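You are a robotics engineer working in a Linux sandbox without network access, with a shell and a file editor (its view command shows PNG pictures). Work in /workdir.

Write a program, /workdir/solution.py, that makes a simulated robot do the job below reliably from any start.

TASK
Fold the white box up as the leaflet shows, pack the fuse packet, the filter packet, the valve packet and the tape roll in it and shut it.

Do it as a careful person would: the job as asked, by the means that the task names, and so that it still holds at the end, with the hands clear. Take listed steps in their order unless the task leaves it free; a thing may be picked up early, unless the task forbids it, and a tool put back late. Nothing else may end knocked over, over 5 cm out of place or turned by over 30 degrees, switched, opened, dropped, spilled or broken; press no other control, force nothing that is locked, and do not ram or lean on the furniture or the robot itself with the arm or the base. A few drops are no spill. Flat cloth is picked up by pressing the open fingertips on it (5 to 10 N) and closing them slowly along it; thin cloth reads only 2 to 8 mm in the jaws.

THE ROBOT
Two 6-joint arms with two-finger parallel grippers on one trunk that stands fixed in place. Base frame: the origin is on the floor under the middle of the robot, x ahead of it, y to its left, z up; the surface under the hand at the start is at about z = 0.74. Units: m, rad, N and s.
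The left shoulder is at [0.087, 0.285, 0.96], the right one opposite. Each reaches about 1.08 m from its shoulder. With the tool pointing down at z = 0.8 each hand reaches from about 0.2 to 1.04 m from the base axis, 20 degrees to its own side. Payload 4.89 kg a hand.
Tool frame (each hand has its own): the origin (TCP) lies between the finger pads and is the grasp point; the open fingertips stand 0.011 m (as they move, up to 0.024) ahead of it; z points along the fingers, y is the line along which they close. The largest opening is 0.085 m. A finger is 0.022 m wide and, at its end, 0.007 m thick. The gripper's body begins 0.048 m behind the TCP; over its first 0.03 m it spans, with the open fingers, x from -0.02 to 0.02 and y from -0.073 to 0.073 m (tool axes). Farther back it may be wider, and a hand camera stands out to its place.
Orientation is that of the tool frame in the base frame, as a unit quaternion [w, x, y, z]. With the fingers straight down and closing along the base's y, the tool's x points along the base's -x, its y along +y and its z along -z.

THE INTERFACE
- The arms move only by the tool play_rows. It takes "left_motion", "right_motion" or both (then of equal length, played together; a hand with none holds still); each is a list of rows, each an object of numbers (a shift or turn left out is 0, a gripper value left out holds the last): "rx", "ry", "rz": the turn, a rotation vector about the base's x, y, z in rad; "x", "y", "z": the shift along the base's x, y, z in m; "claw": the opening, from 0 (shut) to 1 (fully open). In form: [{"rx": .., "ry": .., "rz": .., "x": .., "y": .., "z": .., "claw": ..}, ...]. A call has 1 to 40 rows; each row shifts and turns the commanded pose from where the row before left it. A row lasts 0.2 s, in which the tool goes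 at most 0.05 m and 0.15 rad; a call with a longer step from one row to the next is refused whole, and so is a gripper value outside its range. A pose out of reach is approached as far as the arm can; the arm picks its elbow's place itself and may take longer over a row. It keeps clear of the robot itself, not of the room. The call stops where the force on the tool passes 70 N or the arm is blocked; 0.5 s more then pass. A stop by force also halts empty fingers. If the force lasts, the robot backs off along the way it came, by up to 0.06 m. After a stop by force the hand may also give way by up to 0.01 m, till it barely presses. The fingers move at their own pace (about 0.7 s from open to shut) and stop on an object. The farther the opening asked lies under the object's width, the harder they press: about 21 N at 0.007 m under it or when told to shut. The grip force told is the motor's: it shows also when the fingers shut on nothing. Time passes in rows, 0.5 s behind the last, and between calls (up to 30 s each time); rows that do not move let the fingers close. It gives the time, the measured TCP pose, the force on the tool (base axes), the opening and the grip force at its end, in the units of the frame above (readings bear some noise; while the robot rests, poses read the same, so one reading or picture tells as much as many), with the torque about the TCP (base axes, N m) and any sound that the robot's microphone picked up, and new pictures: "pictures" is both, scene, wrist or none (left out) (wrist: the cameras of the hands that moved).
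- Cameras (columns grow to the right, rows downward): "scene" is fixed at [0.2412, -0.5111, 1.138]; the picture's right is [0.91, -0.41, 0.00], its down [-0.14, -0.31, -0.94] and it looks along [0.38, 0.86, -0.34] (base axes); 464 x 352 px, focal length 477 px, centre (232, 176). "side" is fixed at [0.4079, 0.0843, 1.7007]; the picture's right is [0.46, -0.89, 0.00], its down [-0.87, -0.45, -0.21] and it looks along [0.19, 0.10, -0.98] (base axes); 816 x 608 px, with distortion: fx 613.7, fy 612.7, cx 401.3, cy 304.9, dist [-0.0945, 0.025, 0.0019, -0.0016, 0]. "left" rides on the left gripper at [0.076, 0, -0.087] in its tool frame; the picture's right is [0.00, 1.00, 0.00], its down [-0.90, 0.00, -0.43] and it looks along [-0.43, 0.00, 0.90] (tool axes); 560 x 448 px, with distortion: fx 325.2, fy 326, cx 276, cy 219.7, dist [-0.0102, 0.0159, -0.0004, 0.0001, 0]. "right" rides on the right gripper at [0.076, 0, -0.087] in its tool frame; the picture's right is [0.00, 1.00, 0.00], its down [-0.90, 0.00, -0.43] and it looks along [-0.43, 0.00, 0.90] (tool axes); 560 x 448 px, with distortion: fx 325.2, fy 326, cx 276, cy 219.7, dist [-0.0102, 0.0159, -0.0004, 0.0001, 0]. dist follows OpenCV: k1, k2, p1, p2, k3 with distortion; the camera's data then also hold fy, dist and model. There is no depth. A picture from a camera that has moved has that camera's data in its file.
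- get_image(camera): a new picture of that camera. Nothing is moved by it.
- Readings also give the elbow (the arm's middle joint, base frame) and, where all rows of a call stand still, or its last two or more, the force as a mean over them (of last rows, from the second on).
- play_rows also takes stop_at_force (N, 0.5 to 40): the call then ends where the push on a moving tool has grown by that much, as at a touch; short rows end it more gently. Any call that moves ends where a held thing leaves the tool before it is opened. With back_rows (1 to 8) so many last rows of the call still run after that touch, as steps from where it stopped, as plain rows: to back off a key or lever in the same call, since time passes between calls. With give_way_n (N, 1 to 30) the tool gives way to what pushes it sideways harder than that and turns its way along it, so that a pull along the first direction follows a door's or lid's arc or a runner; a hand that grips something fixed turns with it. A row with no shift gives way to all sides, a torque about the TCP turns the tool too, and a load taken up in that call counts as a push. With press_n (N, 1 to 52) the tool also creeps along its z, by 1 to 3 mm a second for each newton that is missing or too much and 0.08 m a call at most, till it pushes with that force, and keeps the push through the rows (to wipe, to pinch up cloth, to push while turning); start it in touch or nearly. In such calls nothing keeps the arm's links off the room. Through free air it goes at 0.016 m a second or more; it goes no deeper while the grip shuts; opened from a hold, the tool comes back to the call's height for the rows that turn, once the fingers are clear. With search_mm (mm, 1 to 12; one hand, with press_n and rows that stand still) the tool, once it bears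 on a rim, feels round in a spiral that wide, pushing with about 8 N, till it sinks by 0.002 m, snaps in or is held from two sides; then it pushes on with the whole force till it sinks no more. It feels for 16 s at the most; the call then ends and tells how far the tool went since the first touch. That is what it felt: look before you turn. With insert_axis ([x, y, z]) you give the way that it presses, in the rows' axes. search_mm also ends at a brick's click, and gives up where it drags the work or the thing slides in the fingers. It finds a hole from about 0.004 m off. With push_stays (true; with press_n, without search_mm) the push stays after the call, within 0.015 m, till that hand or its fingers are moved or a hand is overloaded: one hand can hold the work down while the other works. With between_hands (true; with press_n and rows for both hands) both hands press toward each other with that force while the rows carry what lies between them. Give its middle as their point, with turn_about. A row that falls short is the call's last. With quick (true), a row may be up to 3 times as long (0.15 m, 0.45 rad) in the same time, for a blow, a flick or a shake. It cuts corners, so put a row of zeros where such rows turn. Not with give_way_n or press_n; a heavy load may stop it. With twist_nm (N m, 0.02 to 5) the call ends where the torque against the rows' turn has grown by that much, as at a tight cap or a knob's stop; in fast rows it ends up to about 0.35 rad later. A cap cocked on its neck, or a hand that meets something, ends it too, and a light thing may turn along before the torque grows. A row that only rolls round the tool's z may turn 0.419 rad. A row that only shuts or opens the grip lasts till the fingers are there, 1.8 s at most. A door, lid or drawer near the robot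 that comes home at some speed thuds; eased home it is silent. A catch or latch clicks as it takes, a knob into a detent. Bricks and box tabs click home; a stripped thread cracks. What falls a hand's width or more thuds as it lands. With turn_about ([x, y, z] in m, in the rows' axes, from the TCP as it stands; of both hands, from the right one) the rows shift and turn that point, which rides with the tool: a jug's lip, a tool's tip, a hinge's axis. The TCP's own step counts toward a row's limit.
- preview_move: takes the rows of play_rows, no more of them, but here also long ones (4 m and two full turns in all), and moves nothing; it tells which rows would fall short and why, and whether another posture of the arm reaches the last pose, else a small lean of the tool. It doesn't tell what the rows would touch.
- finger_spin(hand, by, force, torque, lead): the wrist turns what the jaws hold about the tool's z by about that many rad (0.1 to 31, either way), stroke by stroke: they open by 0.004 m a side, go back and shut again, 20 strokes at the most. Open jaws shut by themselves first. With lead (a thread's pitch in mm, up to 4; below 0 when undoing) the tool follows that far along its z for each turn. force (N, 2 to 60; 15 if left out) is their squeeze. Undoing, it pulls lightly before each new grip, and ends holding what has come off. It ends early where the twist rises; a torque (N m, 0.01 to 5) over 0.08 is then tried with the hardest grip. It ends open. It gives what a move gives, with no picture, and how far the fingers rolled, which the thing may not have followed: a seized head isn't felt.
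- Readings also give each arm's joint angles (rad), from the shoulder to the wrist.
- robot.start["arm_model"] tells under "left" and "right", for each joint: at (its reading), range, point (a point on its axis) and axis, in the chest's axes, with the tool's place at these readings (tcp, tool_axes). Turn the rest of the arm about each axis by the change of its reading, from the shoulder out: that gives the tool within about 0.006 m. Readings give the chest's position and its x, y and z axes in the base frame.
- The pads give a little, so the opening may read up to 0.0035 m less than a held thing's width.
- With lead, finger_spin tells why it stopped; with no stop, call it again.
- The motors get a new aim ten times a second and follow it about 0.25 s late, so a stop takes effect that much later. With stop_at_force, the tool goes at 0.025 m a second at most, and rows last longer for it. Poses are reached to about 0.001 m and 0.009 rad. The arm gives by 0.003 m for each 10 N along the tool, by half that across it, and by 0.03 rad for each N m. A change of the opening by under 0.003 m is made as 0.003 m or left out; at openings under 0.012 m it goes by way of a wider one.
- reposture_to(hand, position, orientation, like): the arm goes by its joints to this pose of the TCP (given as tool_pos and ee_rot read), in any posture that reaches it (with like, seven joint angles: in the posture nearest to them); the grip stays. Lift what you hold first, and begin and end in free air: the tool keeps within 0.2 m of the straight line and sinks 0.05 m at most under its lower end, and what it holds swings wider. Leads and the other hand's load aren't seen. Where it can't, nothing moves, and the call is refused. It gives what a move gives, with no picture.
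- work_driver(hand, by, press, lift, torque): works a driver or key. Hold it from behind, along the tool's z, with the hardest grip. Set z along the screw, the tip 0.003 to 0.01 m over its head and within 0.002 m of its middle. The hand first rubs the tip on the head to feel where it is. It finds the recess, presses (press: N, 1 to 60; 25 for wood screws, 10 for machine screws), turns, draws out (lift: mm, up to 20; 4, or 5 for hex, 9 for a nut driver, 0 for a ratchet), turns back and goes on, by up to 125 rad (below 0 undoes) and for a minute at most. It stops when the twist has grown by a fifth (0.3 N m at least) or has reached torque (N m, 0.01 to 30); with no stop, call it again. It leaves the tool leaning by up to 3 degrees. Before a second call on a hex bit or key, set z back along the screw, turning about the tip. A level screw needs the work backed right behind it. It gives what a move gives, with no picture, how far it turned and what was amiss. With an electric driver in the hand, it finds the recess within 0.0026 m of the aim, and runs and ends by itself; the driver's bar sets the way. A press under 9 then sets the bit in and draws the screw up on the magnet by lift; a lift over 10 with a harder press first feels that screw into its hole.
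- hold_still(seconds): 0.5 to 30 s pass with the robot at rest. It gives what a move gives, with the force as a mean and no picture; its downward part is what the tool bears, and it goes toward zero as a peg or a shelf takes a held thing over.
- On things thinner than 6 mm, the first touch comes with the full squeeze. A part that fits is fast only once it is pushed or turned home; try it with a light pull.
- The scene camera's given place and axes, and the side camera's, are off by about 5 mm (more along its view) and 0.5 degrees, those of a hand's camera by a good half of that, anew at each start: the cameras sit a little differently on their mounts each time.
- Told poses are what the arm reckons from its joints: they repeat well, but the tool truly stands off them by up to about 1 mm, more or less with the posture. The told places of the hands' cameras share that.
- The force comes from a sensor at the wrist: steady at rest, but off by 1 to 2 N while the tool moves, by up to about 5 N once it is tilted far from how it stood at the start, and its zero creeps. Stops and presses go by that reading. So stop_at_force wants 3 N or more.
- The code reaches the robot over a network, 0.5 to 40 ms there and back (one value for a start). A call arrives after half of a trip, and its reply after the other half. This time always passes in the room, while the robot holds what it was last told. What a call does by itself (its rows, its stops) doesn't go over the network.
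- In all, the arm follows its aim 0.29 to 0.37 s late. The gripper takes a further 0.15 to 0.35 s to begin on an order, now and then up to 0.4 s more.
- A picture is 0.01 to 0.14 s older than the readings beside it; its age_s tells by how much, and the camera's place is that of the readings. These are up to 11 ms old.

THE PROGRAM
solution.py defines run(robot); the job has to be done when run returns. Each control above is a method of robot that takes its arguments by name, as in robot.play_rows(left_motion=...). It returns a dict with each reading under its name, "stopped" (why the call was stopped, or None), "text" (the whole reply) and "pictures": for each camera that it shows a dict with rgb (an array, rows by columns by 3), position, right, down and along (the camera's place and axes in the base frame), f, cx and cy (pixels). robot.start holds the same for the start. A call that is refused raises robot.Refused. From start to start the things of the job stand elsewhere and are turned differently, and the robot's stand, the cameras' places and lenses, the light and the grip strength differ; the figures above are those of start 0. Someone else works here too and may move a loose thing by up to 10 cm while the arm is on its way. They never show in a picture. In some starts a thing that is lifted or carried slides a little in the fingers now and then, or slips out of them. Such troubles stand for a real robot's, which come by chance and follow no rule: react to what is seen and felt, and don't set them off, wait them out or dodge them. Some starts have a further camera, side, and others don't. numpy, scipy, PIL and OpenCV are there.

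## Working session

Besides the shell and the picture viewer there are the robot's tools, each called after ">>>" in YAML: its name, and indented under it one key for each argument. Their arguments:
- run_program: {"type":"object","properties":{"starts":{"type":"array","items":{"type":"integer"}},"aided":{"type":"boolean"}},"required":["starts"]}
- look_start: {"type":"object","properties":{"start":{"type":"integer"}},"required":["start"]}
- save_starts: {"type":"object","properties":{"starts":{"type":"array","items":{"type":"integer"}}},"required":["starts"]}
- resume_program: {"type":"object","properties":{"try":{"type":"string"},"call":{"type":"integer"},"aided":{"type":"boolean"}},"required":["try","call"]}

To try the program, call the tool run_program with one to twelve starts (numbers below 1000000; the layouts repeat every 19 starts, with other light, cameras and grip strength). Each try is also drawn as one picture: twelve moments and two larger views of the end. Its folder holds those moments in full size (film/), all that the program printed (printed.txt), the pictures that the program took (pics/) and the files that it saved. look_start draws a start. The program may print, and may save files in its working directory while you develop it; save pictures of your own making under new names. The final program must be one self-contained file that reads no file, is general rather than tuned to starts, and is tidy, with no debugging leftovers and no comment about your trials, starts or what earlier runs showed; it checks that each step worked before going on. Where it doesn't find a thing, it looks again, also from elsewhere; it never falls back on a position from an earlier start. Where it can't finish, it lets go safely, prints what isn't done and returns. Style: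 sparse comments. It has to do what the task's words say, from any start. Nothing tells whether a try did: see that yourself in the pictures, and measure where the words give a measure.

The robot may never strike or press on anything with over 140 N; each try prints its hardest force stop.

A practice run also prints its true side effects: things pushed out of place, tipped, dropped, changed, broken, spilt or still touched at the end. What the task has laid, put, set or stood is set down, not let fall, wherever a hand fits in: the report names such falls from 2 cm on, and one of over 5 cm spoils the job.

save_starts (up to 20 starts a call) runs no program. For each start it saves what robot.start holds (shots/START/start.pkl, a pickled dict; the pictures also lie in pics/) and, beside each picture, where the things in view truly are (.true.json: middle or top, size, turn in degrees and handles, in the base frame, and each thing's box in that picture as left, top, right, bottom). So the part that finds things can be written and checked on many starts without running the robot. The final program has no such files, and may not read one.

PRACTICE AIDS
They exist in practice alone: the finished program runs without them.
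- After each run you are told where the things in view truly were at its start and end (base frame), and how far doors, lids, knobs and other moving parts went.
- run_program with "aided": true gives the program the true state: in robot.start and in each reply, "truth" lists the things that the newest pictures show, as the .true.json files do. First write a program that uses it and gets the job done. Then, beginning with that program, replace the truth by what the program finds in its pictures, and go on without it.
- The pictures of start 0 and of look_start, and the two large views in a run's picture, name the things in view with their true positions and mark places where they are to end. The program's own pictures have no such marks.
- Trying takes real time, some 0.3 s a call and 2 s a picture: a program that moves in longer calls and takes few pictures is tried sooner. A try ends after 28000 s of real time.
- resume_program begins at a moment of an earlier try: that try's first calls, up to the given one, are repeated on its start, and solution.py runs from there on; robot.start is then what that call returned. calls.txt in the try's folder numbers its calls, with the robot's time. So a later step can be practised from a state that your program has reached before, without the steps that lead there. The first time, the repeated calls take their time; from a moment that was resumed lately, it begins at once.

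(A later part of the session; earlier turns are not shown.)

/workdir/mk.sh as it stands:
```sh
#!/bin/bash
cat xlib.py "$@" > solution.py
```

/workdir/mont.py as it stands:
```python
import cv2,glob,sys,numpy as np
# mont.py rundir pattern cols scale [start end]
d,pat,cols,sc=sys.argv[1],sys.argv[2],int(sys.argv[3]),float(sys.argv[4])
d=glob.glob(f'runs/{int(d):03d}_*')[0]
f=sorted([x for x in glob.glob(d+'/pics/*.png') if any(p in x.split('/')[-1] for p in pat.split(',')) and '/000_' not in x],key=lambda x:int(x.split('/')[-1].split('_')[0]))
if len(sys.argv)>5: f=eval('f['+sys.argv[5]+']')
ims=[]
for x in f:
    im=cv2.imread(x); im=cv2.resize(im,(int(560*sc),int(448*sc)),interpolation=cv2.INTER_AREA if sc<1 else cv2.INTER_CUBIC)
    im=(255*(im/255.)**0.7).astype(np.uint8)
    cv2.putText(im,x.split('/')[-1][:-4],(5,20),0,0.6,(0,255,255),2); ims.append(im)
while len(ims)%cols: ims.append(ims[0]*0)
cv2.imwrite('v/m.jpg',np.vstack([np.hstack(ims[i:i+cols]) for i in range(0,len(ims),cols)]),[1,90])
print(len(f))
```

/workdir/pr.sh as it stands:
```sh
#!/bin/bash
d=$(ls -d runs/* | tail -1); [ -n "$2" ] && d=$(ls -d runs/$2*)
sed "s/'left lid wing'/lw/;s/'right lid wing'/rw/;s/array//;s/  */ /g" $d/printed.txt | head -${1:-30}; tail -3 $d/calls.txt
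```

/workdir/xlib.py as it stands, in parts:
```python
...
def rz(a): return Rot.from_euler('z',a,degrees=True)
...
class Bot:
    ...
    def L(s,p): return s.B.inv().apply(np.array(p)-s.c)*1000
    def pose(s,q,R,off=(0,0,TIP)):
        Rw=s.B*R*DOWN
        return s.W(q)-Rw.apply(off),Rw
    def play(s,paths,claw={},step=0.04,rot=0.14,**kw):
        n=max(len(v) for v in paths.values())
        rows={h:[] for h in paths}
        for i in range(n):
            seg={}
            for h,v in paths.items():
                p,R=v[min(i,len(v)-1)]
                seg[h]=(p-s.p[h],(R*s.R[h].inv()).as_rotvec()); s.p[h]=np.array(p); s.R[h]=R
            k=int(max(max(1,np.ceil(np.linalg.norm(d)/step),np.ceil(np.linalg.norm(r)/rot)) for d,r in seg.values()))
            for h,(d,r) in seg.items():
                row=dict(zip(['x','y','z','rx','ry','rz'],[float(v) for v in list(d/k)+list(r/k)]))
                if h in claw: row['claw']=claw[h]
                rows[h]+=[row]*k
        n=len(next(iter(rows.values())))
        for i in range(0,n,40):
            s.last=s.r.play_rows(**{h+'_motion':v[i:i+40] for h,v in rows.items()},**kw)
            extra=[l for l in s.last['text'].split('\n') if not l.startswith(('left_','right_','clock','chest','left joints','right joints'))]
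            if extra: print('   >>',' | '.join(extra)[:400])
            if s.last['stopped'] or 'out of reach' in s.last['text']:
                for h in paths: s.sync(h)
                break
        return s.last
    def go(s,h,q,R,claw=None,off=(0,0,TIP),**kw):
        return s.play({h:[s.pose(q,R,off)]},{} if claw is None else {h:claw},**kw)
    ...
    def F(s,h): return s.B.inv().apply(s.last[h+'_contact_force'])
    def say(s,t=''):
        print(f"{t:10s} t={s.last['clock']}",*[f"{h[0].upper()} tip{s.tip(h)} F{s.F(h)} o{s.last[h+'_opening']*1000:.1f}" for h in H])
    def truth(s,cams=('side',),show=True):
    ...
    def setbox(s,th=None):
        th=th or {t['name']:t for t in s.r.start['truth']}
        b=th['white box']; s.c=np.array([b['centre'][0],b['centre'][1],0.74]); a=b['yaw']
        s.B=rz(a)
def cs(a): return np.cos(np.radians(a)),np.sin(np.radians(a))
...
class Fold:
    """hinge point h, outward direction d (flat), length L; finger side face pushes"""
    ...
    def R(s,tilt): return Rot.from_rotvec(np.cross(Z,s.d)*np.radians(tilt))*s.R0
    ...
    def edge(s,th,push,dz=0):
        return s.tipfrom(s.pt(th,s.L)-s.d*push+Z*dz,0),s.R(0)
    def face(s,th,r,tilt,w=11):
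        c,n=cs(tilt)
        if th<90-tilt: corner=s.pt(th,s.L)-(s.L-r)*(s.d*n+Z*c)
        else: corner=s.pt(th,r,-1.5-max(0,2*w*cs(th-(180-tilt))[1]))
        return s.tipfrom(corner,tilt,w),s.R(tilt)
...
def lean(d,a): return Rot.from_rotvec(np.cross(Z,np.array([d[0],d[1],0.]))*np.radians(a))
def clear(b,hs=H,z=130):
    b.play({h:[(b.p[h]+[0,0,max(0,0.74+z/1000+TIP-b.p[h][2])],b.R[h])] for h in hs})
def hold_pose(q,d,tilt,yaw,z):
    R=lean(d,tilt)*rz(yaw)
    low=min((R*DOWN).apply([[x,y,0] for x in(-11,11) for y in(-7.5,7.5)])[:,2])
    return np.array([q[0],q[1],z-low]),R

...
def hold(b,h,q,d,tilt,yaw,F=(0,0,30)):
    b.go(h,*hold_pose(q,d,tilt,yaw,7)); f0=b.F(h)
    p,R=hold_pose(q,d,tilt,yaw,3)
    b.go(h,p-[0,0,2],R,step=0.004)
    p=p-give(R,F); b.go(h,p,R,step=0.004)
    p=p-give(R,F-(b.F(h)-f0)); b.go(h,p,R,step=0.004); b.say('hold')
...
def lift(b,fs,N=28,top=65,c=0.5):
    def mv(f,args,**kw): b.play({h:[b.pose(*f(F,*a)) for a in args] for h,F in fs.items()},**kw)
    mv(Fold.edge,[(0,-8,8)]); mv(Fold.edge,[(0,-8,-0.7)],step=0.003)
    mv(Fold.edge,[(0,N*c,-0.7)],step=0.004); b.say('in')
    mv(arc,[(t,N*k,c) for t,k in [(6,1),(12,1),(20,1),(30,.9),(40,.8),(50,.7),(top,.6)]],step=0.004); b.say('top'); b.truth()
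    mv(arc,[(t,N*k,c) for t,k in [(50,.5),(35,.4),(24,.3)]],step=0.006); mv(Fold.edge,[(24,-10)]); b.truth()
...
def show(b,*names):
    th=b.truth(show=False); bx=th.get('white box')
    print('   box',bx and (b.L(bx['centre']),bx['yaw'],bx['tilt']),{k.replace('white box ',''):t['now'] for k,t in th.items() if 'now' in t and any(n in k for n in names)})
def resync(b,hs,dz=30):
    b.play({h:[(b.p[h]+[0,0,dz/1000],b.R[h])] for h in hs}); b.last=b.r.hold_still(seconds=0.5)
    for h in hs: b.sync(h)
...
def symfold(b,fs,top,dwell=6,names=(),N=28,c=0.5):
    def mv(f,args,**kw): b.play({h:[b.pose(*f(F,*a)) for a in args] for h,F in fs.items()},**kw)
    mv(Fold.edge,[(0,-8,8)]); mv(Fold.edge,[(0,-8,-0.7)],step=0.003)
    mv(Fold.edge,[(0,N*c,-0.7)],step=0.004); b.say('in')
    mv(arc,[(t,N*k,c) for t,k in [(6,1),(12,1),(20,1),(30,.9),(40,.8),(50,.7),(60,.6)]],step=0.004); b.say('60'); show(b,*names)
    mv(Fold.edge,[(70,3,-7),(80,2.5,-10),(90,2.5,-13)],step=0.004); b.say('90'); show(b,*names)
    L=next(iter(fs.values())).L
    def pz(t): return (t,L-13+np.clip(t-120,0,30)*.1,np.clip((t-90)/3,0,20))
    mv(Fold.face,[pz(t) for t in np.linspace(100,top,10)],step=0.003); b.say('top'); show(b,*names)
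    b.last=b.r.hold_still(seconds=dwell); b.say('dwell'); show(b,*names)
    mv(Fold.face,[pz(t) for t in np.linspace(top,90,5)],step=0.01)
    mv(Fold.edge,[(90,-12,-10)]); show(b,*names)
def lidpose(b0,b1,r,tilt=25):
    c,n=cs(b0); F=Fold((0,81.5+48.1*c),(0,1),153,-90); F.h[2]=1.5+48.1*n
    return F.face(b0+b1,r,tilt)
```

>>> resume_program:
  try: "031_start0"
  call: 375
  aided: true

```text
start 0: the program ran to its end; ended at 573 s after 24 calls; force stops 0; side effects: spares box lid is still touched; picture: runs/033_start0/film.png
truly, at the start (base frame, m): white box middle [0.522, 0.152, 0.741], turned 6.0 degrees; fuse packet middle [0.692, 0.445, 0.748], turned 167.0 degrees; white box inside top [0.522, 0.154, 0.743], turned 6.0 degrees; filter packet middle [0.735, 0.221, 0.749], turned -12.0 degrees; valve packet middle [0.734, 0.082, 0.749], turned -7.0 degrees; tape roll middle [0.668, -0.051, 0.748], turned -104.0 degrees; white box inner wall middle [0.538, -0.007, 0.741], turned to 0.0 degrees (shut 90.0, open 0.0); white box wall top middle [0.535, 0.02, 0.741], turned to -0.0 degrees (shut 90.0, open 0.0); white box lid middle [0.502, 0.357, 0.741], turned to 0.0 degrees (shut 90.0, open 0.0); white box front wall middle [0.532, 0.047, 0.741], turned to -0.0 degrees (shut 90.0, open 0.0); white box lid flap middle [0.493, 0.453, 0.741], turned to 0.0 degrees (shut 90.0, open 0.0); white box right lid wing middle [0.607, 0.371, 0.741], turned to 0.0 degrees (shut 90.0, open 0.0); white box back wall middle [0.512, 0.257, 0.741], turned to -0.0 degrees (shut 90.0, open 0.0); white box left lid wing middle [0.397, 0.35, 0.741], turned to 0.0 degrees (shut 90.0, open 0.0); white box right front ear middle [0.647, 0.056, 0.741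], turned to -0.0 degrees (shut 90.0, open 0.0); white box left front ear middle [0.417, 0.034, 0.741], turned to -0.0 degrees (shut 90.0, open 0.0)
truly, at the end (base frame, m): white box middle [0.47, -0.098, 0.741], turned 0.0 degrees; fuse packet middle [0.692, 0.445, 0.748], turned 167.0 degrees; white box inside top [0.47, -0.096, 0.743], turned 0.0 degrees; filter packet middle [0.735, 0.221, 0.749], turned -12.0 degrees; valve packet middle [0.734, 0.082, 0.749], turned -7.0 degrees; tape roll middle [0.668, -0.051, 0.748], turned -104.0 degrees; white box lid flap middle [0.47, -0.16, 0.832], turned to 91.7 degrees (shut 90.0, open 0.0); white box lid middle [0.47, -0.082, 0.82], turned to 71.8 degrees (shut 90.0, open 0.0); white box wall top middle [0.47, -0.176, 0.789], turned to 91.1 degrees (shut 90.0, open 0.0); white box inner wall middle [0.47, -0.173, 0.766], turned to 88.1 degrees (shut 90.0, open 0.0); white box left lid wing middle [0.384, -0.093, 0.804], turned to 94.4 degrees (shut 90.0, open 0.0); white box front wall middle [0.47, -0.18, 0.766], turned to 89.4 degrees (shut 90.0, open 0.0); white box right lid wing middle [0.556, -0.092, 0.804], turned to 94.5 degrees (shut 90.0, open 0.0); white box left side middle [0.379, -0.098, 0.766], turned to 91.1 degrees (shut 90.0, open 0.0); white box right side middle [0.561, -0.097, 0.766], turned to 91.1 degrees (shut 90.0, open 0.0); white box back wall middle [0.469, -0.014, 0.766], turned to 84.7 degrees (shut 90.0, open 0.0)
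truly, parts that move: white box inner wall turns from 90 (shut) to 0 (open) degrees: 0 at the start, 0 to 88.1 on the way, 88.1 at the end; white box wall top turns from 90 (shut) to 0 (open) degrees: -0 at the start, -0 to 91.2 on the way, 91.1 at the end; white box lid turns from 90 (shut) to 0 (open) degrees: 0 at the start, 0 to 91.9 on the way, 71.8 at the end; white box front wall turns from 90 (shut) to 0 (open) degrees: -0 at the start, -0 to 89.4 on the way, 89.4 at the end; white box lid flap turns from 90 (shut) to 0 (open) degrees: 0 at the start, 0 to 96.8 on the way, 91.7 at the end; white box right lid wing turns from 90 (shut) to 0 (open) degrees: 0 at the start, 0 to 94.6 on the way, 94.5 at the end; white box back wall turns from 90 (shut) to 0 (open) degrees: -0 at the start, -0 to 90.7 on the way, 84.7 at the end; white box left lid wing turns from 90 (shut) to 0 (open) degrees: 0 at the start, 0 to 94.5 on the way, 94.4 at the end
0) {'wall top': 91.1, 'lid': 89.2, 'lid flap': 91.6, 'left lid wing': 94.5, 'right lid wing': 94.5, 'back wall': 90.6}
46         t=541.2 L tip[ -1.1 -50.7  46.1] F[0.3 0.4 1.3] o0.0 R tip[   0.5 -179.6  120. ] F[0.6 0.6 3.1] o0.0
   box (array([  0., -13.,   1.]), 1.0, 0) {'wall top': 91.1, 'lid': 91.9, 'lid flap': 91.6, 'left lid wing': 94.5, 'right lid wing': 94.5, 'back wall': 90.6}
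42         t=542.2 L tip[ -1.1 -50.7  45.7] F[-1.5  1.7  8.5] o0.0 R tip[   0.4 -179.6  120.1] F[0.5 1.2 3.3] o0.0
   box (array([  0., -13.,   1.]), 1.0, 0) {'wall top': 91.1, 'lid': 91.9, 'lid flap': 91.5, 'left lid wing': 94.5, 'right lid wing': 94.5, 'back wall': 90.6}
38         t=543.3 L tip[ -1.1 -50.8  45.2] F[-3.3  3.3 17.4] o0.0 R tip[   0.3 -179.5  120.2] F[0.5 0.6 3. ] o0.0
   box (array([  0., -13.,   1.]), 1.0, 0) {'wall top': 91.1, 'lid': 91.9, 'lid flap': 91.5, 'left lid wing': 94.5, 'right lid wing': 94.5, 'back wall': 90.6}
35         t=544.4 L tip[ -1.  -50.8  45.1] F[-4.9  4.6 24.4] o0.0 R tip[   0.2 -179.5  120.3] F[0.8 0.4 2.8] o0.0
   box (array([  0., -13.,   1.]), 1.0, 0) {'wall top': 91.1, 'lid': 91.9, 'lid flap': 91.5, 'left lid wing': 94.5, 'right lid wing': 94.5, 'back wall': 90.7}
368, 0.068, 0.0, 2.339, 2.115, 0.932, -0.463]
right_elbow: [0.0889, -0.424, 1.384]
chest position: [-0.0003, -0.0, 0.9598]
chest axes: [[1.0, 0.0, 0.0004], [0.0, 1.0, -0.0002], [-0.0004, 0.0002, 1.0]]
52         t=566.8 L tip[ -0.3 -50.8  50.9] F[0.5 0.4 0.5] o0.0 R tip[   0.6 -179.6  120. ] F[0.6 0.6 3.1] o0.0
   box (array([  1., -14.,   1.]), 0.0, 0) {'wall top': 91.1, 'lid': 90.8, 'lid flap': 89.3, 'left lid wing': 94.4, 'right lid wing': 94.5, 'back wall': 89.2}
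60         t=568.1 L tip[ -0.4 -50.5  59.5] F[0.4 0.1 0.2] o0.0 R tip[   0.6 -179.6  120. ] F[0.5 0.5 3. ] o0.0
   box (array([  1., -14.,   1.]), 0.0, 0) {'wall top': 91.1, 'lid': 88.9, 'lid flap': 89.8, 'left lid wing': 94.4, 'right lid wing': 94.5, 'back wall': 87.3}
80         t=570.1 L tip[ -0.6 -50.2  79.6] F[0.2 0.5 0. ] o0.0 R tip[   0.5 -179.6  120. ] F[0.8 0.6 3. ] o0.0
   box (array([  1., -13.,   1.]), 0.0, 0) {'lid flap': 91.7, 'lid': 81.5, 'wall top': 91.1, 'left lid wing': 94.4, 'right lid wing': 94.5, 'back wall': 86.3}
110        t=573.0 L tip[ -0.7 -50.2 109.3] F[-0.3  0.8  0.2] o0.0 R tip[   0.5 -179.6  120. ] F[0.6 0.8 3.3] o0.0
   box (array([  1., -13.,   1.]), 0.0, 0) {'lid flap': 91.7, 'lid': 71.8, 'wall top': 91.1, 'left lid wing': 94.4, 'right lid wing': 94.5, 'back wall': 84.7}
```

```bash
cd /workdir && ./pr.sh 8; python3 mont.py 33 scene,left 3 1
```

```text
52 t=539.9 L tip[ -1.2 -50.6 51.2] F[0.1 0.6 0.7] o0.0 R tip[ 0.6 -179.6 120. ] F[1. 0.6 2.7] o0.0
 box (([ 0., -13., 1.]), 1.0, 0) {'wall top': 91.1, 'lid': 89.2, 'lid flap': 91.6, lw: 94.5, rw: 94.5, 'back wall': 90.6}
46 t=541.2 L tip[ -1.1 -50.7 46.1] F[0.3 0.4 1.3] o0.0 R tip[ 0.5 -179.6 120. ] F[0.6 0.6 3.1] o0.0
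 box (([ 0., -13., 1.]), 1.0, 0) {'wall top': 91.1, 'lid': 91.9, 'lid flap': 91.6, lw: 94.5, rw: 94.5, 'back wall': 90.6}
42 t=542.2 L tip[ -1.1 -50.7 45.7] F[-1.5 1.7 8.5] o0.0 R tip[ 0.4 -179.6 120.1] F[0.5 1.2 3.3] o0.0
 box (([ 0., -13., 1.]), 1.0, 0) {'wall top': 91.1, 'lid': 91.9, 'lid flap': 91.5, lw: 94.5, rw: 94.5, 'back wall': 90.6}
38 t=543.3 L tip[ -1.1 -50.8 45.2] F[-3.3 3.3 17.4] o0.0 R tip[ 0.3 -179.5 120.2] F[0.5 0.6 3. ] o0.0
 box (([ 0., -13., 1.]), 1.0, 0) {'wall top': 91.1, 'lid': 91.9, 'lid flap': 91.5, lw: 94.5, rw: 94.5, 'back wall': 90.6}
397 573.0 s play_rows
398 573.0 s get_image
399 573.0 s get_image
3
```

View /workdir/v/m.jpg

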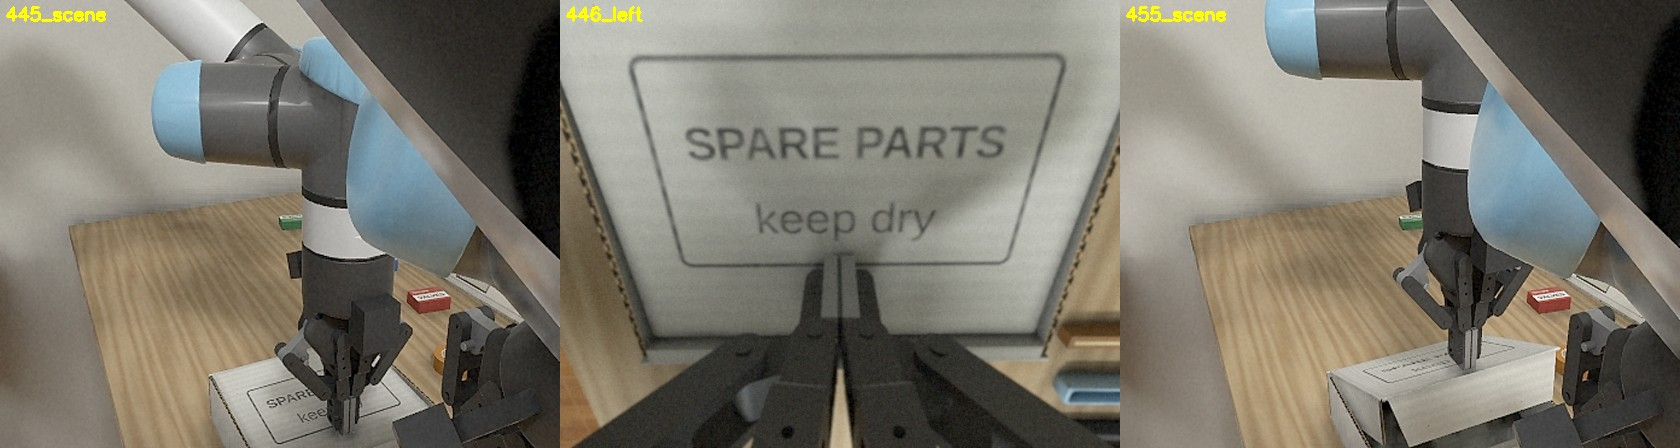

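```bash
cd /workdir
sed -n '215,284p' runs/027_start0/calls.txt | awk '{printf "%s:%s:%s ", $1,$2,substr($4,1,4)}'
```

```text
215:340.2:play 216:340.2:get_ 217:340.2:get_ 218:341.9:play 219:343.3:play 220:347.4:play 221:348.6:play 222:348.6:get_ 223:349.6:play 224:351.1:play 225:351.1:get_ 226:354.4:play 227:355.6:play 228:356.6:play 229:357.5:play 230:358.3:play 231:360.0:play 232:361.0:play 233:364.4:play 234:369.9:hold 235:370.0:get_ 236:372.4:play 237:372.4:get_ 238:373.3:play 239:374.7:play 240:375.7:play 241:379.2:play 242:384.7:hold 243:384.7:get_ 244:387.1:play 245:387.1:get_ 246:388.4:play 247:390.8:play 248:392.0:play 249:393.2:play 250:395.1:play 251:398.3:play 252:398.3:get_ 253:400.1:play 254:400.1:get_ 255:404.2:play 256:404.2:get_ 257:410.8:hold 258:410.8:get_ 259:412.6:play 260:413.4:play 261:413.5:get_ 262:414.5:play 263:417.5:play 264:418.8:play 265:419.8:play 266:421.2:play 267:422.2:play 268:423.5:play 269:424.7:play 270:426.5:play 271:429.9:play 272:430.0:get_ 273:431.8:play 274:432.6:play 275:432.7:get_ 276:434.1:play 277:439.1:play 278:444.6:hold 279:444.7:get_ 280:446.9:play 281:446.9:get_ 282:448.2:play 283:448.2:get_ 284:448.2:get_ 
```

```bash
cd /workdir && cat >> xlib.py <<'EOF'
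def flappin(th,al,z=12):
    c,n=cs(th); return np.array([0,81.5+201.1*c-z*n,1.5+201.1*n+z*c]),lean((0,-1),al)
EOF
cat > e10.py <<'EOF'
def run(robot):
    b=Bot(robot); b.c=np.array([0.468,-0.081,0.74]); b.B=rz(0); h='left'
    S={'left':Fold((87,217),(1,0),40,0),'right':Fold((-87,217),(-1,0),40,0)}
    symfold(b,S,108,dwell=2,names=('wing',))
    clear(b,z=90)
    I=Fold((0,282.6),(0,1),39.4,-90)
    b.play({'right':[b.pose(*hold_pose((0,175),(0,-1),25,0,90))],'left':[b.pose(*I.edge(0,-8,90))]})
    hold(b,'right',(0,175),(0,-1),25,0,F=(0,-5,48))
    lift(b,{'left':I},N=20,top=70,c=0.6)
    b.play({h:[b.pose(I.face(24,28,25)[0]+I.d*10,I.R(25))]})
    b.play({h:[b.pose(*I.face(t,r,k)) for t,r,k in [(24,28,25),(50,28,25),(70,28,25),(90,28,25),(110,29,25),(130,31,22),(145,34,18),(160,37,12),(175,39,5)]]},step=0.006)
    b.last=robot.hold_still(seconds=5); b.say('flap'); show(b,'flap')
    b.play({h:[b.pose(*I.face(t,r,k)) for t,r,k in [(160,37,10),(130,35,15),(100,35,15),(80,35,15)]]},step=0.012); show(b,'flap')
    resync(b,['right'],20); clear(b,z=90)
    N=('back wall','lid')
    b.setbox(b.truth(show=False))
    b.play({'right':[b.pose(*hold_pose((0,15),(0,-1),20,90,100))],'left':[b.pose((0,280,90),rz(0))]},claw={'left':0.5})
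    hold(b,'right',(0,15),(0,-1),20,90,F=(0,0,20))
    b.go(h,*flappin(0,8),step=0.02); b.go(h,*flappin(0,8),claw=0); b.say('pinch'); show(b,*N)
    b.play({h:[b.pose(*flappin(*x)) for x in [(10,18),(20,28),(30,38),(40,46)]]},step=0.012); show(b,*N)
    b.play({h:[b.pose(*flappin(*x)) for x in [(30,38),(15,25)]]},step=0.015)
    b.go(h,*flappin(15,25),claw=0.6); b.go(h,*flappin(15,25,z=70)); b.say('let'); show(b,*N)
EOF
./mk.sh e10.py
```

```text
(no output)
```

>>> resume_program:
  try: "027_start0"
  call: 247
  aided: true

```text
start 0: the program ran to its end; ended at 463 s after 52 calls; force stops 0; side effects: spares box is still touched; picture: runs/034_start0/film.png
truly, at the start (base frame, m): white box middle [0.522, 0.152, 0.741], turned 6.0 degrees; fuse packet middle [0.692, 0.445, 0.748], turned 167.0 degrees; white box inside top [0.522, 0.154, 0.743], turned 6.0 degrees; filter packet middle [0.735, 0.221, 0.749], turned -12.0 degrees; valve packet middle [0.734, 0.082, 0.749], turned -7.0 degrees; tape roll middle [0.668, -0.051, 0.748], turned -104.0 degrees; white box inner wall middle [0.538, -0.007, 0.741], turned to 0.0 degrees (shut 90.0, open 0.0); white box wall top middle [0.535, 0.02, 0.741], turned to -0.0 degrees (shut 90.0, open 0.0); white box lid middle [0.502, 0.357, 0.741], turned to 0.0 degrees (shut 90.0, open 0.0); white box front wall middle [0.532, 0.047, 0.741], turned to -0.0 degrees (shut 90.0, open 0.0); white box lid flap middle [0.493, 0.453, 0.741], turned to 0.0 degrees (shut 90.0, open 0.0); white box right lid wing middle [0.607, 0.371, 0.741], turned to 0.0 degrees (shut 90.0, open 0.0); white box back wall middle [0.512, 0.257, 0.741], turned to -0.0 degrees (shut 90.0, open 0.0); white box left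 lid wing middle [0.397, 0.35, 0.741], turned to 0.0 degrees (shut 90.0, open 0.0); white box right front ear middle [0.647, 0.056, 0.741], turned to -0.0 degrees (shut 90.0, open 0.0); white box left front ear middle [0.417, 0.034, 0.741], turned to -0.0 degrees (shut 90.0, open 0.0)
truly, at the end (base frame, m): white box middle [0.546, -0.039, 0.741], turned 17.0 degrees; fuse packet middle [0.692, 0.445, 0.748], turned 167.0 degrees; white box inside top [0.545, -0.037, 0.743], turned 17.0 degrees; filter packet middle [0.735, 0.221, 0.749], turned -12.0 degrees; valve packet middle [0.734, 0.082, 0.749], turned -7.0 degrees; tape roll middle [0.67, -0.05, 0.748], turned -101.0 degrees; white box inner wall middle [0.568, -0.11, 0.766], turned to 86.1 degrees (shut 90.0, open 0.0); white box wall top middle [0.569, -0.114, 0.789], turned to 93.1 degrees (shut 90.0, open 0.0); white box front wall middle [0.57, -0.117, 0.766], turned to 89.4 degrees (shut 90.0, open 0.0); white box right side middle [0.633, -0.012, 0.766], turned to 91.1 degrees (shut 90.0, open 0.0); white box left side middle [0.459, -0.065, 0.766], turned to 91.6 degrees (shut 90.0, open 0.0); white box left back ear middle [0.463, 0.016, 0.765], turned to 94.2 degrees (shut 90.0, open 0.0); white box right back ear middle [0.585, 0.054, 0.765], turned to 92.5 degrees (shut 90.0, open 0.0); white box back wall middle [0.515, 0.063, 0.741], turned to 0.1 degrees (shut 90.0, open 0.0); white box right front ear middle [0.628, -0.096, 0.765], turned to 89.6 degrees (shut 90.0, open 0.0); white box lid middle [0.486, 0.159, 0.741], turned to -0.0 degrees (shut 90.0, open 0.0)
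truly, parts that move: white box inner wall turns from 90 (shut) to 0 (open) degrees: 0 at the start, 0 to 102.9 on the way, 86.1 at the end; white box wall top turns from 90 (shut) to 0 (open) degrees: -0 at the start, -0 to 95.1 on the way, 93.1 at the end; white box lid turns from 90 (shut) to 0 (open) degrees: 0 at the start, 0 to 0.2 on the way, -0 at the end; white box front wall turns from 90 (shut) to 0 (open) degrees: -0 at the start, -0 to 89.9 on the way, 89.4 at the end; white box lid flap turns from 90 (shut) to 0 (open) degrees: 0 at the start, -0.1 to 0.2 on the way, 0.1 at the end; white box right lid wing turns from 90 (shut) to 0 (open) degrees: 0 at the start, 0 to 106 on the way, 61.1 at the end; white box back wall turns from 90 (shut) to 0 (open) degrees: -0 at the start, -1.3 to 0.1 on the way, 0.1 at the end; white box left lid wing turns from 90 (shut) to 0 (open) degrees: 0 at the start, 0 to 103.6 on the way, 58.9 at the end
  4. ] F[37.2 -0.2  1. ] o0.0 R tip[-138.2  216.5    0.4] F[-38.7  -1.8  10.5] o0.0
60         t=398.3 L tip[119.1 217.1  35.3] F[10.4  1.7  8.8] o0.0 R tip[-118.   216.9   34.8] F[-11.8  -2.5  10.9] o0.0
   box (array([2., 1., 2.]), 0.0, 0) {'right lid wing': 61.0, 'left lid wing': 59.9}
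90         t=400.2 L tip[ 98.3 216.9  29.6] F[4.9 0.9 2.1] o0.0 R tip[-98.5 216.9  29.3] F[-4.3 -0.8  1. ] o0.0
   box (array([1., 1., 2.]), 0.0, 0) {'right lid wing': 94.5, 'left lid wing': 90.5}
top        t=402.8 L tip[ 92.5 217.   27.7] F[4.8 1.2 2.4] o0.0 R tip[-92.2 216.8  27.3] F[-4.4  0.3  2.6] o0.0
   box (array([2., 1., 1.]), 0.0, 0) {'right lid wing': 105.7, 'left lid wing': 103.4}
dwell      t=405.4 L tip[ 92.4 217.   27.7] F[4.4 1.1 2.1] o0.0 R tip[-92.1 216.8  27.3] F[-3.9 -0.1  2.9] o0.0
   box (array([2., 1., 1.]), 0.0, 0) {'right lid wing': 106.0, 'left lid wing': 103.6}
   box (array([1., 1., 3.]), 0.0, 1) {'right lid wing': 73.6, 'left lid wing': 72.5}
hold       t=416.7 L tip[  0.1 340.2  90. ] F[-0.2 -0.7 -0.9] o0.0 R tip[  0.6 175.2   2.9] F[ 2.5 -4.9 42.6] o0.0
in         t=420.9 L tip[  0.5 322.4   2.8] F[-0.2  5.6  9.9] o0.0 R tip[  0.6 175.4   3. ] F[ 2.6 -4.9 42.2] o0.0
top        t=424.4 L tip[ -0.1 305.2  34.8] F[-0.3  0.5 -0.4] o0.0 R tip[  0.6 175.4   3. ] F[ 1.6 -5.2 43.1] o0.0
   box (array([79., 42.,  2.]), 17.0, 0) {'left back ear': 94.3, 'left lid wing': 58.9, 'right back ear': 92.6, 'right lid wing': 61.1, 'left side': 91.6, 'right side': 91.2, 'inner wall': 86.0}
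   box (array([79., 42.,  2.]), 17.0, 0) {'left back ear': 94.4, 'left lid wing': 58.9, 'right back ear': 92.6, 'right lid wing': 61.1, 'left side': 91.6, 'right side': 91.2, 'inner wall': 86.0}
flap       t=438.7 L tip[ -0.8 253.7   5.9] F[-0.5  0.1 -0.2] o0.0 R tip[  0.6 175.6   3. ] F[ 2.1 -4.4 42.3] o0.0
   box (array([79., 42.,  2.]), 17.0, 0) {'lid flap': 0.0}
   box (array([79., 42.,  2.]), 17.0, 0) {'lid flap': 0.0}
hold       t=451.4 L tip[ -1.2 279.5  90. ] F[0.  0.  0.4] o42.8 R tip[ 1.  14.2  5.9] F[ 1.4 -0.5 17.8] o0.0
pinch      t=454.9 L tip[ -1.2 282.   13.4] F[ 0.3 -0.5  0.6] o0.0 R tip[ 0.9 14.2  5.9] F[ 1.4 -0.5 17.4] o0.0
   box (array([0., 0., 1.]), 17.0, 0) {'lid flap': 0.1, 'lid': -0.0, 'back wall': 0.1}
   box (array([0., 0., 1.]), 17.0, 0) {'back wall': 0.1, 'lid': -0.0}
let        t=462.6 L tip[ -0.5 257.1 122.1] F[ 2.4 -1.   1. ] o51.7 R tip[ 0.9 14.3  5.9] F[ 1.4 -0.8 17.6] o0.0
   box (array([0., 0., 1.]), 17.0, 0) {'back wall': 0.1, 'lid': -0.0}
```

```bash
cd /workdir && ./pr.sh 18
```

```text
in t=395.0 L tip[137.6 217.2 4. ] F[37.2 -0.2 1. ] o0.0 R tip[-138.2 216.5 0.4] F[-38.7 -1.8 10.5] o0.0
60 t=398.3 L tip[119.1 217.1 35.3] F[10.4 1.7 8.8] o0.0 R tip[-118. 216.9 34.8] F[-11.8 -2.5 10.9] o0.0
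 box (([2., 1., 2.]), 0.0, 0) {rw: 61.0, lw: 59.9}
90 t=400.2 L tip[ 98.3 216.9 29.6] F[4.9 0.9 2.1] o0.0 R tip[-98.5 216.9 29.3] F[-4.3 -0.8 1. ] o0.0
 box (([1., 1., 2.]), 0.0, 0) {rw: 94.5, lw: 90.5}
top t=402.8 L tip[ 92.5 217. 27.7] F[4.8 1.2 2.4] o0.0 R tip[-92.2 216.8 27.3] F[-4.4 0.3 2.6] o0.0
 box (([2., 1., 1.]), 0.0, 0) {rw: 105.7, lw: 103.4}
dwell t=405.4 L tip[ 92.4 217. 27.7] F[4.4 1.1 2.1] o0.0 R tip[-92.1 216.8 27.3] F[-3.9 -0.1 2.9] o0.0
 box (([2., 1., 1.]), 0.0, 0) {rw: 106.0, lw: 103.6}
 box (([1., 1., 3.]), 0.0, 1) {rw: 73.6, lw: 72.5}
hold t=416.7 L tip[ 0.1 340.2 90. ] F[-0.2 -0.7 -0.9] o0.0 R tip[ 0.6 175.2 2.9] F[ 2.5 -4.9 42.6] o0.0
in t=420.9 L tip[ 0.5 322.4 2.8] F[-0.2 5.6 9.9] o0.0 R tip[ 0.6 175.4 3. ] F[ 2.6 -4.9 42.2] o0.0
top t=424.4 L tip[ -0.1 305.2 34.8] F[-0.3 0.5 -0.4] o0.0 R tip[ 0.6 175.4 3. ] F[ 1.6 -5.2 43.1] o0.0
 box (([79., 42., 2.]), 17.0, 0) {'left back ear': 94.3, lw: 58.9, 'right back ear': 92.6, rw: 61.1, 'left side': 91.6, 'right side': 91.2, 'inner wall': 86.0}
 box (([79., 42., 2.]), 17.0, 0) {'left back ear': 94.4, lw: 58.9, 'right back ear': 92.6, rw: 61.1, 'left side': 91.6, 'right side': 91.2, 'inner wall': 86.0}
flap t=438.7 L tip[ -0.8 253.7 5.9] F[-0.5 0.1 -0.2] o0.0 R tip[ 0.6 175.6 3. ] F[ 2.1 -4.4 42.3] o0.0
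 box (([79., 42., 2.]), 17.0, 0) {'lid flap': 0.0}
 box (([79., 42., 2.]), 17.0, 0) {'lid flap': 0.0}
297 461.6 s play_rows
298 462.6 s play_rows
299 462.7 s get_image
```

```bash
cd /workdir && sed -i "s/mv(Fold.edge,\[(90,-12,-10)\]); show/mv(Fold.edge,[(90,-12,-10),(45,-12,-5)]); show/" xlib.py && ./mk.sh e10.py
```

```text
(no output)
```

>>> resume_program:
  try: "027_start0"
  call: 247
  aided: true

```text
start 0: the program ran to its end; ended at 462 s after 52 calls; force stops 0; side effects: spares box is still touched; picture: runs/035_start0/film.png
truly, at the start (base frame, m): white box middle [0.522, 0.152, 0.741], turned 6.0 degrees; fuse packet middle [0.692, 0.445, 0.748], turned 167.0 degrees; white box inside top [0.522, 0.154, 0.743], turned 6.0 degrees; filter packet middle [0.735, 0.221, 0.749], turned -12.0 degrees; valve packet middle [0.734, 0.082, 0.749], turned -7.0 degrees; tape roll middle [0.668, -0.051, 0.748], turned -104.0 degrees; white box inner wall middle [0.538, -0.007, 0.741], turned to 0.0 degrees (shut 90.0, open 0.0); white box wall top middle [0.535, 0.02, 0.741], turned to -0.0 degrees (shut 90.0, open 0.0); white box lid middle [0.502, 0.357, 0.741], turned to 0.0 degrees (shut 90.0, open 0.0); white box front wall middle [0.532, 0.047, 0.741], turned to -0.0 degrees (shut 90.0, open 0.0); white box lid flap middle [0.493, 0.453, 0.741], turned to 0.0 degrees (shut 90.0, open 0.0); white box right lid wing middle [0.607, 0.371, 0.741], turned to 0.0 degrees (shut 90.0, open 0.0); white box back wall middle [0.512, 0.257, 0.741], turned to -0.0 degrees (shut 90.0, open 0.0); white box left lid wing middle [0.397, 0.35, 0.741], turned to 0.0 degrees (shut 90.0, open 0.0); white box right front ear middle [0.647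, 0.056, 0.741], turned to -0.0 degrees (shut 90.0, open 0.0); white box left front ear middle [0.417, 0.034, 0.741], turned to -0.0 degrees (shut 90.0, open 0.0)
truly, at the end (base frame, m): white box middle [0.468, -0.082, 0.741], turned 0.0 degrees; fuse packet middle [0.692, 0.445, 0.748], turned 167.0 degrees; white box inside top [0.468, -0.08, 0.743], turned 0.0 degrees; filter packet middle [0.735, 0.221, 0.749], turned -12.0 degrees; valve packet middle [0.734, 0.082, 0.749], turned -7.0 degrees; tape roll middle [0.668, -0.051, 0.748], turned -104.0 degrees; white box inner wall middle [0.469, -0.156, 0.766], turned to 86.1 degrees (shut 90.0, open 0.0); white box wall top middle [0.469, -0.16, 0.789], turned to 93.1 degrees (shut 90.0, open 0.0); white box front wall middle [0.469, -0.163, 0.766], turned to 89.4 degrees (shut 90.0, open 0.0); white box left side middle [0.377, -0.082, 0.766], turned to 91.1 degrees (shut 90.0, open 0.0); white box right side middle [0.559, -0.081, 0.766], turned to 91.1 degrees (shut 90.0, open 0.0); white box left back ear middle [0.404, -0.006, 0.765], turned to 94.1 degrees (shut 90.0, open 0.0); white box right back ear middle [0.532, -0.004, 0.765], turned to 92.6 degrees (shut 90.0, open 0.0); white box back wall middle [0.468, 0.024, 0.744], turned to 7.1 degrees (shut 90.0, open 0.0); white box lid flap middle [0.466, 0.195, 0.783], turned to 98.5 degrees (shut 90.0, open 0.0); white box lid middle [0.467, 0.124, 0.756], turned to -1.0 degrees (shut 90.0, open 0.0)
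truly, parts that move: white box inner wall turns from 90 (shut) to 0 (open) degrees: 0 at the start, 0 to 86.1 on the way, 86.1 at the end; white box wall top turns from 90 (shut) to 0 (open) degrees: -0 at the start, -0 to 93.2 on the way, 93.1 at the end; white box lid turns from 90 (shut) to 0 (open) degrees: 0 at the start, -1 to 10.3 on the way, -1 at the end; white box front wall turns from 90 (shut) to 0 (open) degrees: -0 at the start, -0 to 89.4 on the way, 89.4 at the end; white box lid flap turns from 90 (shut) to 0 (open) degrees: 0 at the start, 0 to 172 on the way, 98.5 at the end; white box right lid wing turns from 90 (shut) to 0 (open) degrees: 0 at the start, 0 to 104.7 on the way, 58.5 at the end; white box back wall turns from 90 (shut) to 0 (open) degrees: -0 at the start, -0.2 to 32.6 on the way, 7.1 at the end; white box left lid wing turns from 90 (shut) to 0 (open) degrees: 0 at the start, 0 to 106.5 on the way, 59.6 at the end
 217.  28.] F[4.2 0.2 3.1] o0.0 R tip[-91.5 217.2  27.4] F[-4.2 -0.8  0.9] o0.0
   box (array([0., 1., 2.]), 0.0, 0) {'left lid wing': 106.5, 'right lid wing': 104.7}
   >> stops so far: 1
   >> stops so far: 1
   box (array([0., 1., 1.]), 0.0, 0) {'right lid wing': 58.6, 'left lid wing': 59.6}
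   >> stops so far: 1
   >> stops so far: 1
   >> stops so far: 1
   >> stops so far: 1
   >> stops so far: 1
   >> stops so far: 1
hold       t=417.4 L tip[ -1.7 340.1  90. ] F[0.7 0.4 0.2] o0.0 R tip[  1.2 175.5   3. ] F[-5.1 -4.  45.1] o0.0
   >> stops so far: 1
   >> stops so far: 1
   >> stops so far: 1
in         t=421.7 L tip[ -0.7 331.5   0.3] F[ 1.5 35.5  3.5] o0.0 R tip[  1.7 171.8   2.7] F[ -2.8 -15.   46.4] o0.0
   >> stops so far: 1
top        t=425.1 L tip[ -0.5 307.1  37.7] F[1.6 7.5 6.6] o0.0 R tip[  1.7 171.5   2.6] F[ -3.  -14.5  45.7] o0.0
   box (array([ 2., -3.,  2.]), 0.0, 0) {'lid flap': 68.3, 'right lid wing': 58.6, 'left lid wing': 59.6, 'right back ear': 92.6, 'left back ear': 94.1, 'right side': 91.2, 'left side': 91.2, 'inner wall': 86.0}
   >> stops so far: 1
   >> stops so far: 1
   box (array([ 2., -3.,  2.]), 0.0, 0) {'lid flap': 25.2, 'right lid wing': 58.6, 'left lid wing': 59.6, 'right back ear': 92.6, 'left back ear': 94.1, 'right side': 91.2, 'left side': 91.2, 'inner wall': 86.0}
   >> stops so far: 1
   >> stops so far: 1
flap       t=439.4 L tip[ -0.8 254.    6.9] F[0.8 1.8 1.4] o0.0 R tip[  1.9 172.1   2.7] F[ -2.1 -13.   45.6] o0.0
   box (array([ 2., -3.,  2.]), 0.0, 0) {'lid flap': 172.0}
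   >> stops so far: 1
   box (array([ 2., -2.,  2.]), 0.0, 0) {'lid flap': 101.1}
   >> stops so far: 1
   >> stops so far: 1
   >> stops so far: 1
   >> stops so far: 1
   >> stops so far: 1
   >> stops so far: 1
   >> stops so far: 1
hold       t=451.7 L tip[ -0.4 279.7  90.5] F[0.4 0.5 0.1] o42.8 R tip[ 0.1 15.4  6.2] F[ 0.   0.8 21.9] o0.0
   >> stops so far: 1
   >> stops so far: 1
pinch      t=454.6 L tip[ -0.8 282.2  13.9] F[-1.4  0.3  0.2] o3.2 R tip[ 0.2 15.4  6.2] F[-0.2  1.  21.5] o0.0
   box (array([0., 0., 1.]), 0.0, 0) {'lid flap': 97.7, 'lid': -0.1, 'back wall': 0.1}
   >> stops so far: 1
   box (array([0., 1., 1.]), 1.0, 0) {'lid flap': 92.6, 'lid': 10.3, 'back wall': 32.6}
   >> stops so far: 1
   >> stops so far: 1
   >> stops so far: 1
let        t=462.4 L tip[ -1.3 257.2 121.3] F[ 2.3 -0.1  1.1] o51.1 R tip[ 0.3 15.4  6.1] F[ 0.4  1.  21.1] o0.0
   box (array([0., 0., 1.]), 0.0, 0) {'back wall': 7.1, 'lid flap': 98.5}
```

```bash
cd /workdir && ./pr.sh 12; sed -i "s/'left joints','right joints'))/'left joints','right joints','stops so far'))/" xlib.py
```

```text
in t=395.0 L tip[137.6 217.2 4. ] F[37.2 -0.2 1. ] o0.0 R tip[-138.2 216.5 0.4] F[-38.7 -1.8 10.5] o0.0
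60 t=398.3 L tip[119.1 217.1 35.3] F[10.4 1.7 8.8] o0.0 R tip[-118. 216.9 34.8] F[-11.8 -2.5 10.9] o0.0
 box (([2., 1., 2.]), 0.0, 0) {rw: 61.0, lw: 59.9}
 >> stops so far: 1 | stopped in row 6 (left hand): the arm was blocked (arm near the other arm); the commanded pose is now the measured one
90 t=400.1 L tip[102.7 217.3 30.4] F[ 2.7 0.3 -0.5] o0.0 R tip[-103.4 216.7 29.9] F[-2.4 0.4 0.9] o0.0
 box (([1., 1., 2.]), 0.0, 0) {rw: 85.4, lw: 84.5}
 >> stops so far: 1
top t=403.2 L tip[ 92.1 217. 28.1] F[4.5 0.3 3.5] o0.0 R tip[-91.6 217.2 27.4] F[-4.9 -0.6 1.1] o0.0
 box (([0., 1., 2.]), 0.0, 0) {lw: 106.3, rw: 104.4}
dwell t=405.7 L tip[ 92. 217. 28.] F[4.2 0.2 3.1] o0.0 R tip[-91.5 217.2 27.4] F[-4.2 -0.8 0.9] o0.0
 box (([0., 1., 2.]), 0.0, 0) {lw: 106.5, rw: 104.7}
 >> stops so far: 1
297 461.4 s play_rows
298 462.4 s play_rows
299 462.4 s get_image
```

```bash
cd /workdir && cat > e11.py <<'EOF'
def run(robot):
    b=Bot(robot); b.c=np.array([0.468,-0.082,0.74]); b.B=rz(0); h='left'
    N=('back wall','lid','back ear')
    b.go(h,(0,330,140),rz(-45),claw=0)
    p,R=lidpose(7,-1,145); b.go(h,p+[0,15,60],R); b.go(h,p+[0,8,0],R)
    b.play({h:[b.pose(*lidpose(*x)) for x in [(8,0,145),(15,8,140),(22,14,135),(35,20,130),(52,24,125),(66,24,90),(80,22,45),(90,18,20),(93,16,18)]]},step=0.015); b.say(); show(b,*N)
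    b.last=robot.hold_still(seconds=4)
    b.play({h:[b.pose(*lidpose(*x)) for x in [(75,16,40),(60,14,80),(40,6,120)]]},step=0.015)
    p,R=lidpose(40,6,120); b.go(h,p+[0,30,0],R); show(b,*N)
    resync(b,['right'],30); b.go('right',(0,-60,130),lean((0,-1),10)*rz(45)); b.go('right',(0,-260,160),rz(0))
    b.go(h,(0,300,200),rz(0)); th=b.truth(show=False); th.update(b.truth(cams=('scene',),show=False))
    pos={'fuse packet':(0.692,0.445,167,35),'filter packet':(0.735,0.221,-12,40),'valve packet':(0.734,0.082,-7,36),'tape roll':(0.668,-0.051,0,44)}
    slots={'fuse packet':(-33,36),'filter packet':(33,34),'valve packet':(-33,-24),'tape roll':(33,-26)}
    for n,(x,y,a,w) in pos.items():
        a=(a+90)%180-90; q=b.L((x,y,0.74))
        b.go(h,(q[0],q[1],120),rz(a),claw=(w+22)/85); b.go(h,(q[0],q[1],3),rz(a),step=0.025); f0=b.F(h)
        b.go(h,(q[0],q[1],3),rz(a),claw=0); b.say(n)
        b.go(h,(q[0],q[1],215),rz(a)); b.last=robot.hold_still(seconds=0.5); print('weight',(b.F(h)-f0)*10)
        s=slots[n]; b.go(h,(s[0],s[1]-10,215),rz(90)); b.go(h,(*s,40),rz(90)); b.go(h,(*s,6.5),rz(90),step=0.015); b.say()
        b.go(h,(*s,6.5),rz(90),claw=(w+8)/85); b.go(h,(s[0],s[1]-10,215),rz(90))
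    show(b,*N); robot.get_image(camera='left')
EOF
./mk.sh e11.py
```

```text
(no output)
```

>>> resume_program:
  try: "035_start0"
  call: 298
  aided: true

```text
start 0: the program ran to its end; ended at 566 s after 58 calls; force stops 0; side effects: none; picture: runs/036_start0/film.png
truly, at the start (base frame, m): white box middle [0.522, 0.152, 0.741], turned 6.0 degrees; fuse packet middle [0.692, 0.445, 0.748], turned 167.0 degrees; white box inside top [0.522, 0.154, 0.743], turned 6.0 degrees; filter packet middle [0.735, 0.221, 0.749], turned -12.0 degrees; valve packet middle [0.734, 0.082, 0.749], turned -7.0 degrees; tape roll middle [0.668, -0.051, 0.748], turned -104.0 degrees; white box inner wall middle [0.538, -0.007, 0.741], turned to 0.0 degrees (shut 90.0, open 0.0); white box wall top middle [0.535, 0.02, 0.741], turned to -0.0 degrees (shut 90.0, open 0.0); white box lid middle [0.502, 0.357, 0.741], turned to 0.0 degrees (shut 90.0, open 0.0); white box front wall middle [0.532, 0.047, 0.741], turned to -0.0 degrees (shut 90.0, open 0.0); white box lid flap middle [0.493, 0.453, 0.741], turned to 0.0 degrees (shut 90.0, open 0.0); white box right lid wing middle [0.607, 0.371, 0.741], turned to 0.0 degrees (shut 90.0, open 0.0); white box back wall middle [0.512, 0.257, 0.741], turned to -0.0 degrees (shut 90.0, open 0.0); white box left lid wing middle [0.397, 0.35, 0.741], turned to 0.0 degrees (shut 90.0, open 0.0); white box right front ear middle [0.647, 0.056, 0.741], turned to -0.0 degrees (shut 90.0, open 0.0); white box left front ear middle [0.417, 0.034, 0.741], turned to -0.0 degrees (shut 90.0, open 0.0)
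truly, at the end (base frame, m): white box middle [0.468, -0.082, 0.741], turned 0.0 degrees; fuse packet middle [0.436, -0.048, 0.751], turned -90.0 degrees; white box inside top [0.468, -0.081, 0.743], turned 0.0 degrees; filter packet middle [0.502, -0.051, 0.752], turned 90.0 degrees; valve packet middle [0.655, 0.029, 0.749], turned 19.0 degrees; tape roll middle [0.5, -0.109, 0.751], turned -15.0 degrees; white box wall top middle [0.468, -0.161, 0.789], turned to 93.0 degrees (shut 90.0, open 0.0); white box inner wall middle [0.468, -0.157, 0.766], turned to 86.2 degrees (shut 90.0, open 0.0); white box front wall middle [0.468, -0.164, 0.766], turned to 89.4 degrees (shut 90.0, open 0.0); white box right side middle [0.559, -0.082, 0.766], turned to 91.1 degrees (shut 90.0, open 0.0); white box right lid wing middle [0.564, 0.075, 0.845], turned to 58.4 degrees (shut 90.0, open 0.0); white box right back ear middle [0.532, -0.005, 0.765], turned to 92.7 degrees (shut 90.0, open 0.0); white box left side middle [0.377, -0.083, 0.766], turned to 91.1 degrees (shut 90.0, open 0.0); white box lid flap middle [0.467, 0.117, 0.901], turned to 98.4 degrees (shut 90.0, open 0.0); white box lid middle [0.467, 0.085, 0.832], turned to 7.0 degrees (shut 90.0, open 0.0); white box left back ear middle [0.403, -0.006, 0.765], turned to 94.2 degrees (shut 90.0, open 0.0)
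truly, parts that move: white box inner wall turns from 90 (shut) to 0 (open) degrees: 0 at the start, 0 to 86.2 on the way, 86.2 at the end; white box wall top turns from 90 (shut) to 0 (open) degrees: -0 at the start, -0 to 93.2 on the way, 93 at the end; white box lid turns from 90 (shut) to 0 (open) degrees: 0 at the start, -1 to 19.7 on the way, 7 at the end; white box front wall turns from 90 (shut) to 0 (open) degrees: -0 at the start, -0 to 89.4 on the way, 89.4 at the end; white box lid flap turns from 90 (shut) to 0 (open) degrees: 0 at the start, 0 to 172 on the way, 98.4 at the end; white box right lid wing turns from 90 (shut) to 0 (open) degrees: 0 at the start, 0 to 104.7 on the way, 58.4 at the end; white box back wall turns from 90 (shut) to 0 (open) degrees: -0 at the start, -0.2 to 90.9 on the way, 42.5 at the end; white box left lid wing turns from 90 (shut) to 0 (open) degrees: 0 at the start, 0 to 106.5 on the way, 59.5 at the end
           t=473.7 L tip[ 1.1 85.5 65.1] F[-1.   8.4  6.5] o0.0 R tip[ 0.5 15.1  5.9] F[ 0.3  0.3 21.3] o0.0
   box (array([0., 0., 1.]), 0.0, 0) {'lid': 19.7, 'back wall': 90.8, 'right back ear': 96.4, 'left back ear': 96.5}
   box (array([0., 0., 1.]), 0.0, 0) {'lid flap': 98.4, 'back wall': 42.6, 'left back ear': 94.2, 'right back ear': 92.7, 'lid': 7.1}
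fuse packet t=497.9 L tip[224.7 526.6   3.3] F[ 0.1 -0.1 -0.3] o34.4 R tip[   0.1 -260.7  160.4] F[0.2 0.2 0.8] o0.0
weight [1. 1. 2.]
           t=508.0 L tip[-31.5  36.2   6.2] F[ 0.7 -0.4  1.4] o34.4 R tip[   0.3 -260.4  160.7] F[0.2 0.2 0.8] o0.0
filter packet t=518.2 L tip[268.9 303.    2.5] F[0.7 0.  0.1] o39.2 R tip[   0.3 -260.4  160.7] F[ 0.2 -0.7  1.2] o0.0
weight [-1.  0. -7.]
           t=527.1 L tip[34.6 33.6  5.6] F[-0.1  0.3  0.7] o39.2 R tip[   0.3 -260.4  160.7] F[0.  0.  0.8] o0.0
valve packet t=537.0 L tip[267.9 163.6   3. ] F[0.1 1.  0.2] o35.3 R tip[   0.3 -260.4  160.6] F[-0.1  0.   0.2] o0.0
weight [-2. -9. -6.]
   >> heard: thud | stopped in row 6 (left hand): the held thing left the tool; the commanded pose is now the measured one
           t=544.9 L tip[-33.4 -24.2   7. ] F[ 0.7  0.  -0.1] o0.0 R tip[   0.3 -260.4  160.7] F[ 0.4 -0.2  0.7] o0.0
tape roll  t=554.7 L tip[199.7  30.3   3.9] F[ 0.3  0.1 -0.3] o42.5 R tip[   0.3 -260.4  160.6] F[0.8 0.  0.4] o0.0
weight [ 1. 11. -5.]
           t=563.4 L tip[ 32.9 -27.1   6.9] F[-0.6  0.1  2. ] o42.5 R tip[   0.3 -260.4  160.6] F[ 0.1 -0.1  0. ] o0.0
   box (array([0., 0., 1.]), 0.0, 0) {'right lid wing': 58.4, 'right back ear': 92.7, 'lid flap': 98.4, 'lid': 7.0, 'left back ear': 94.2}
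```

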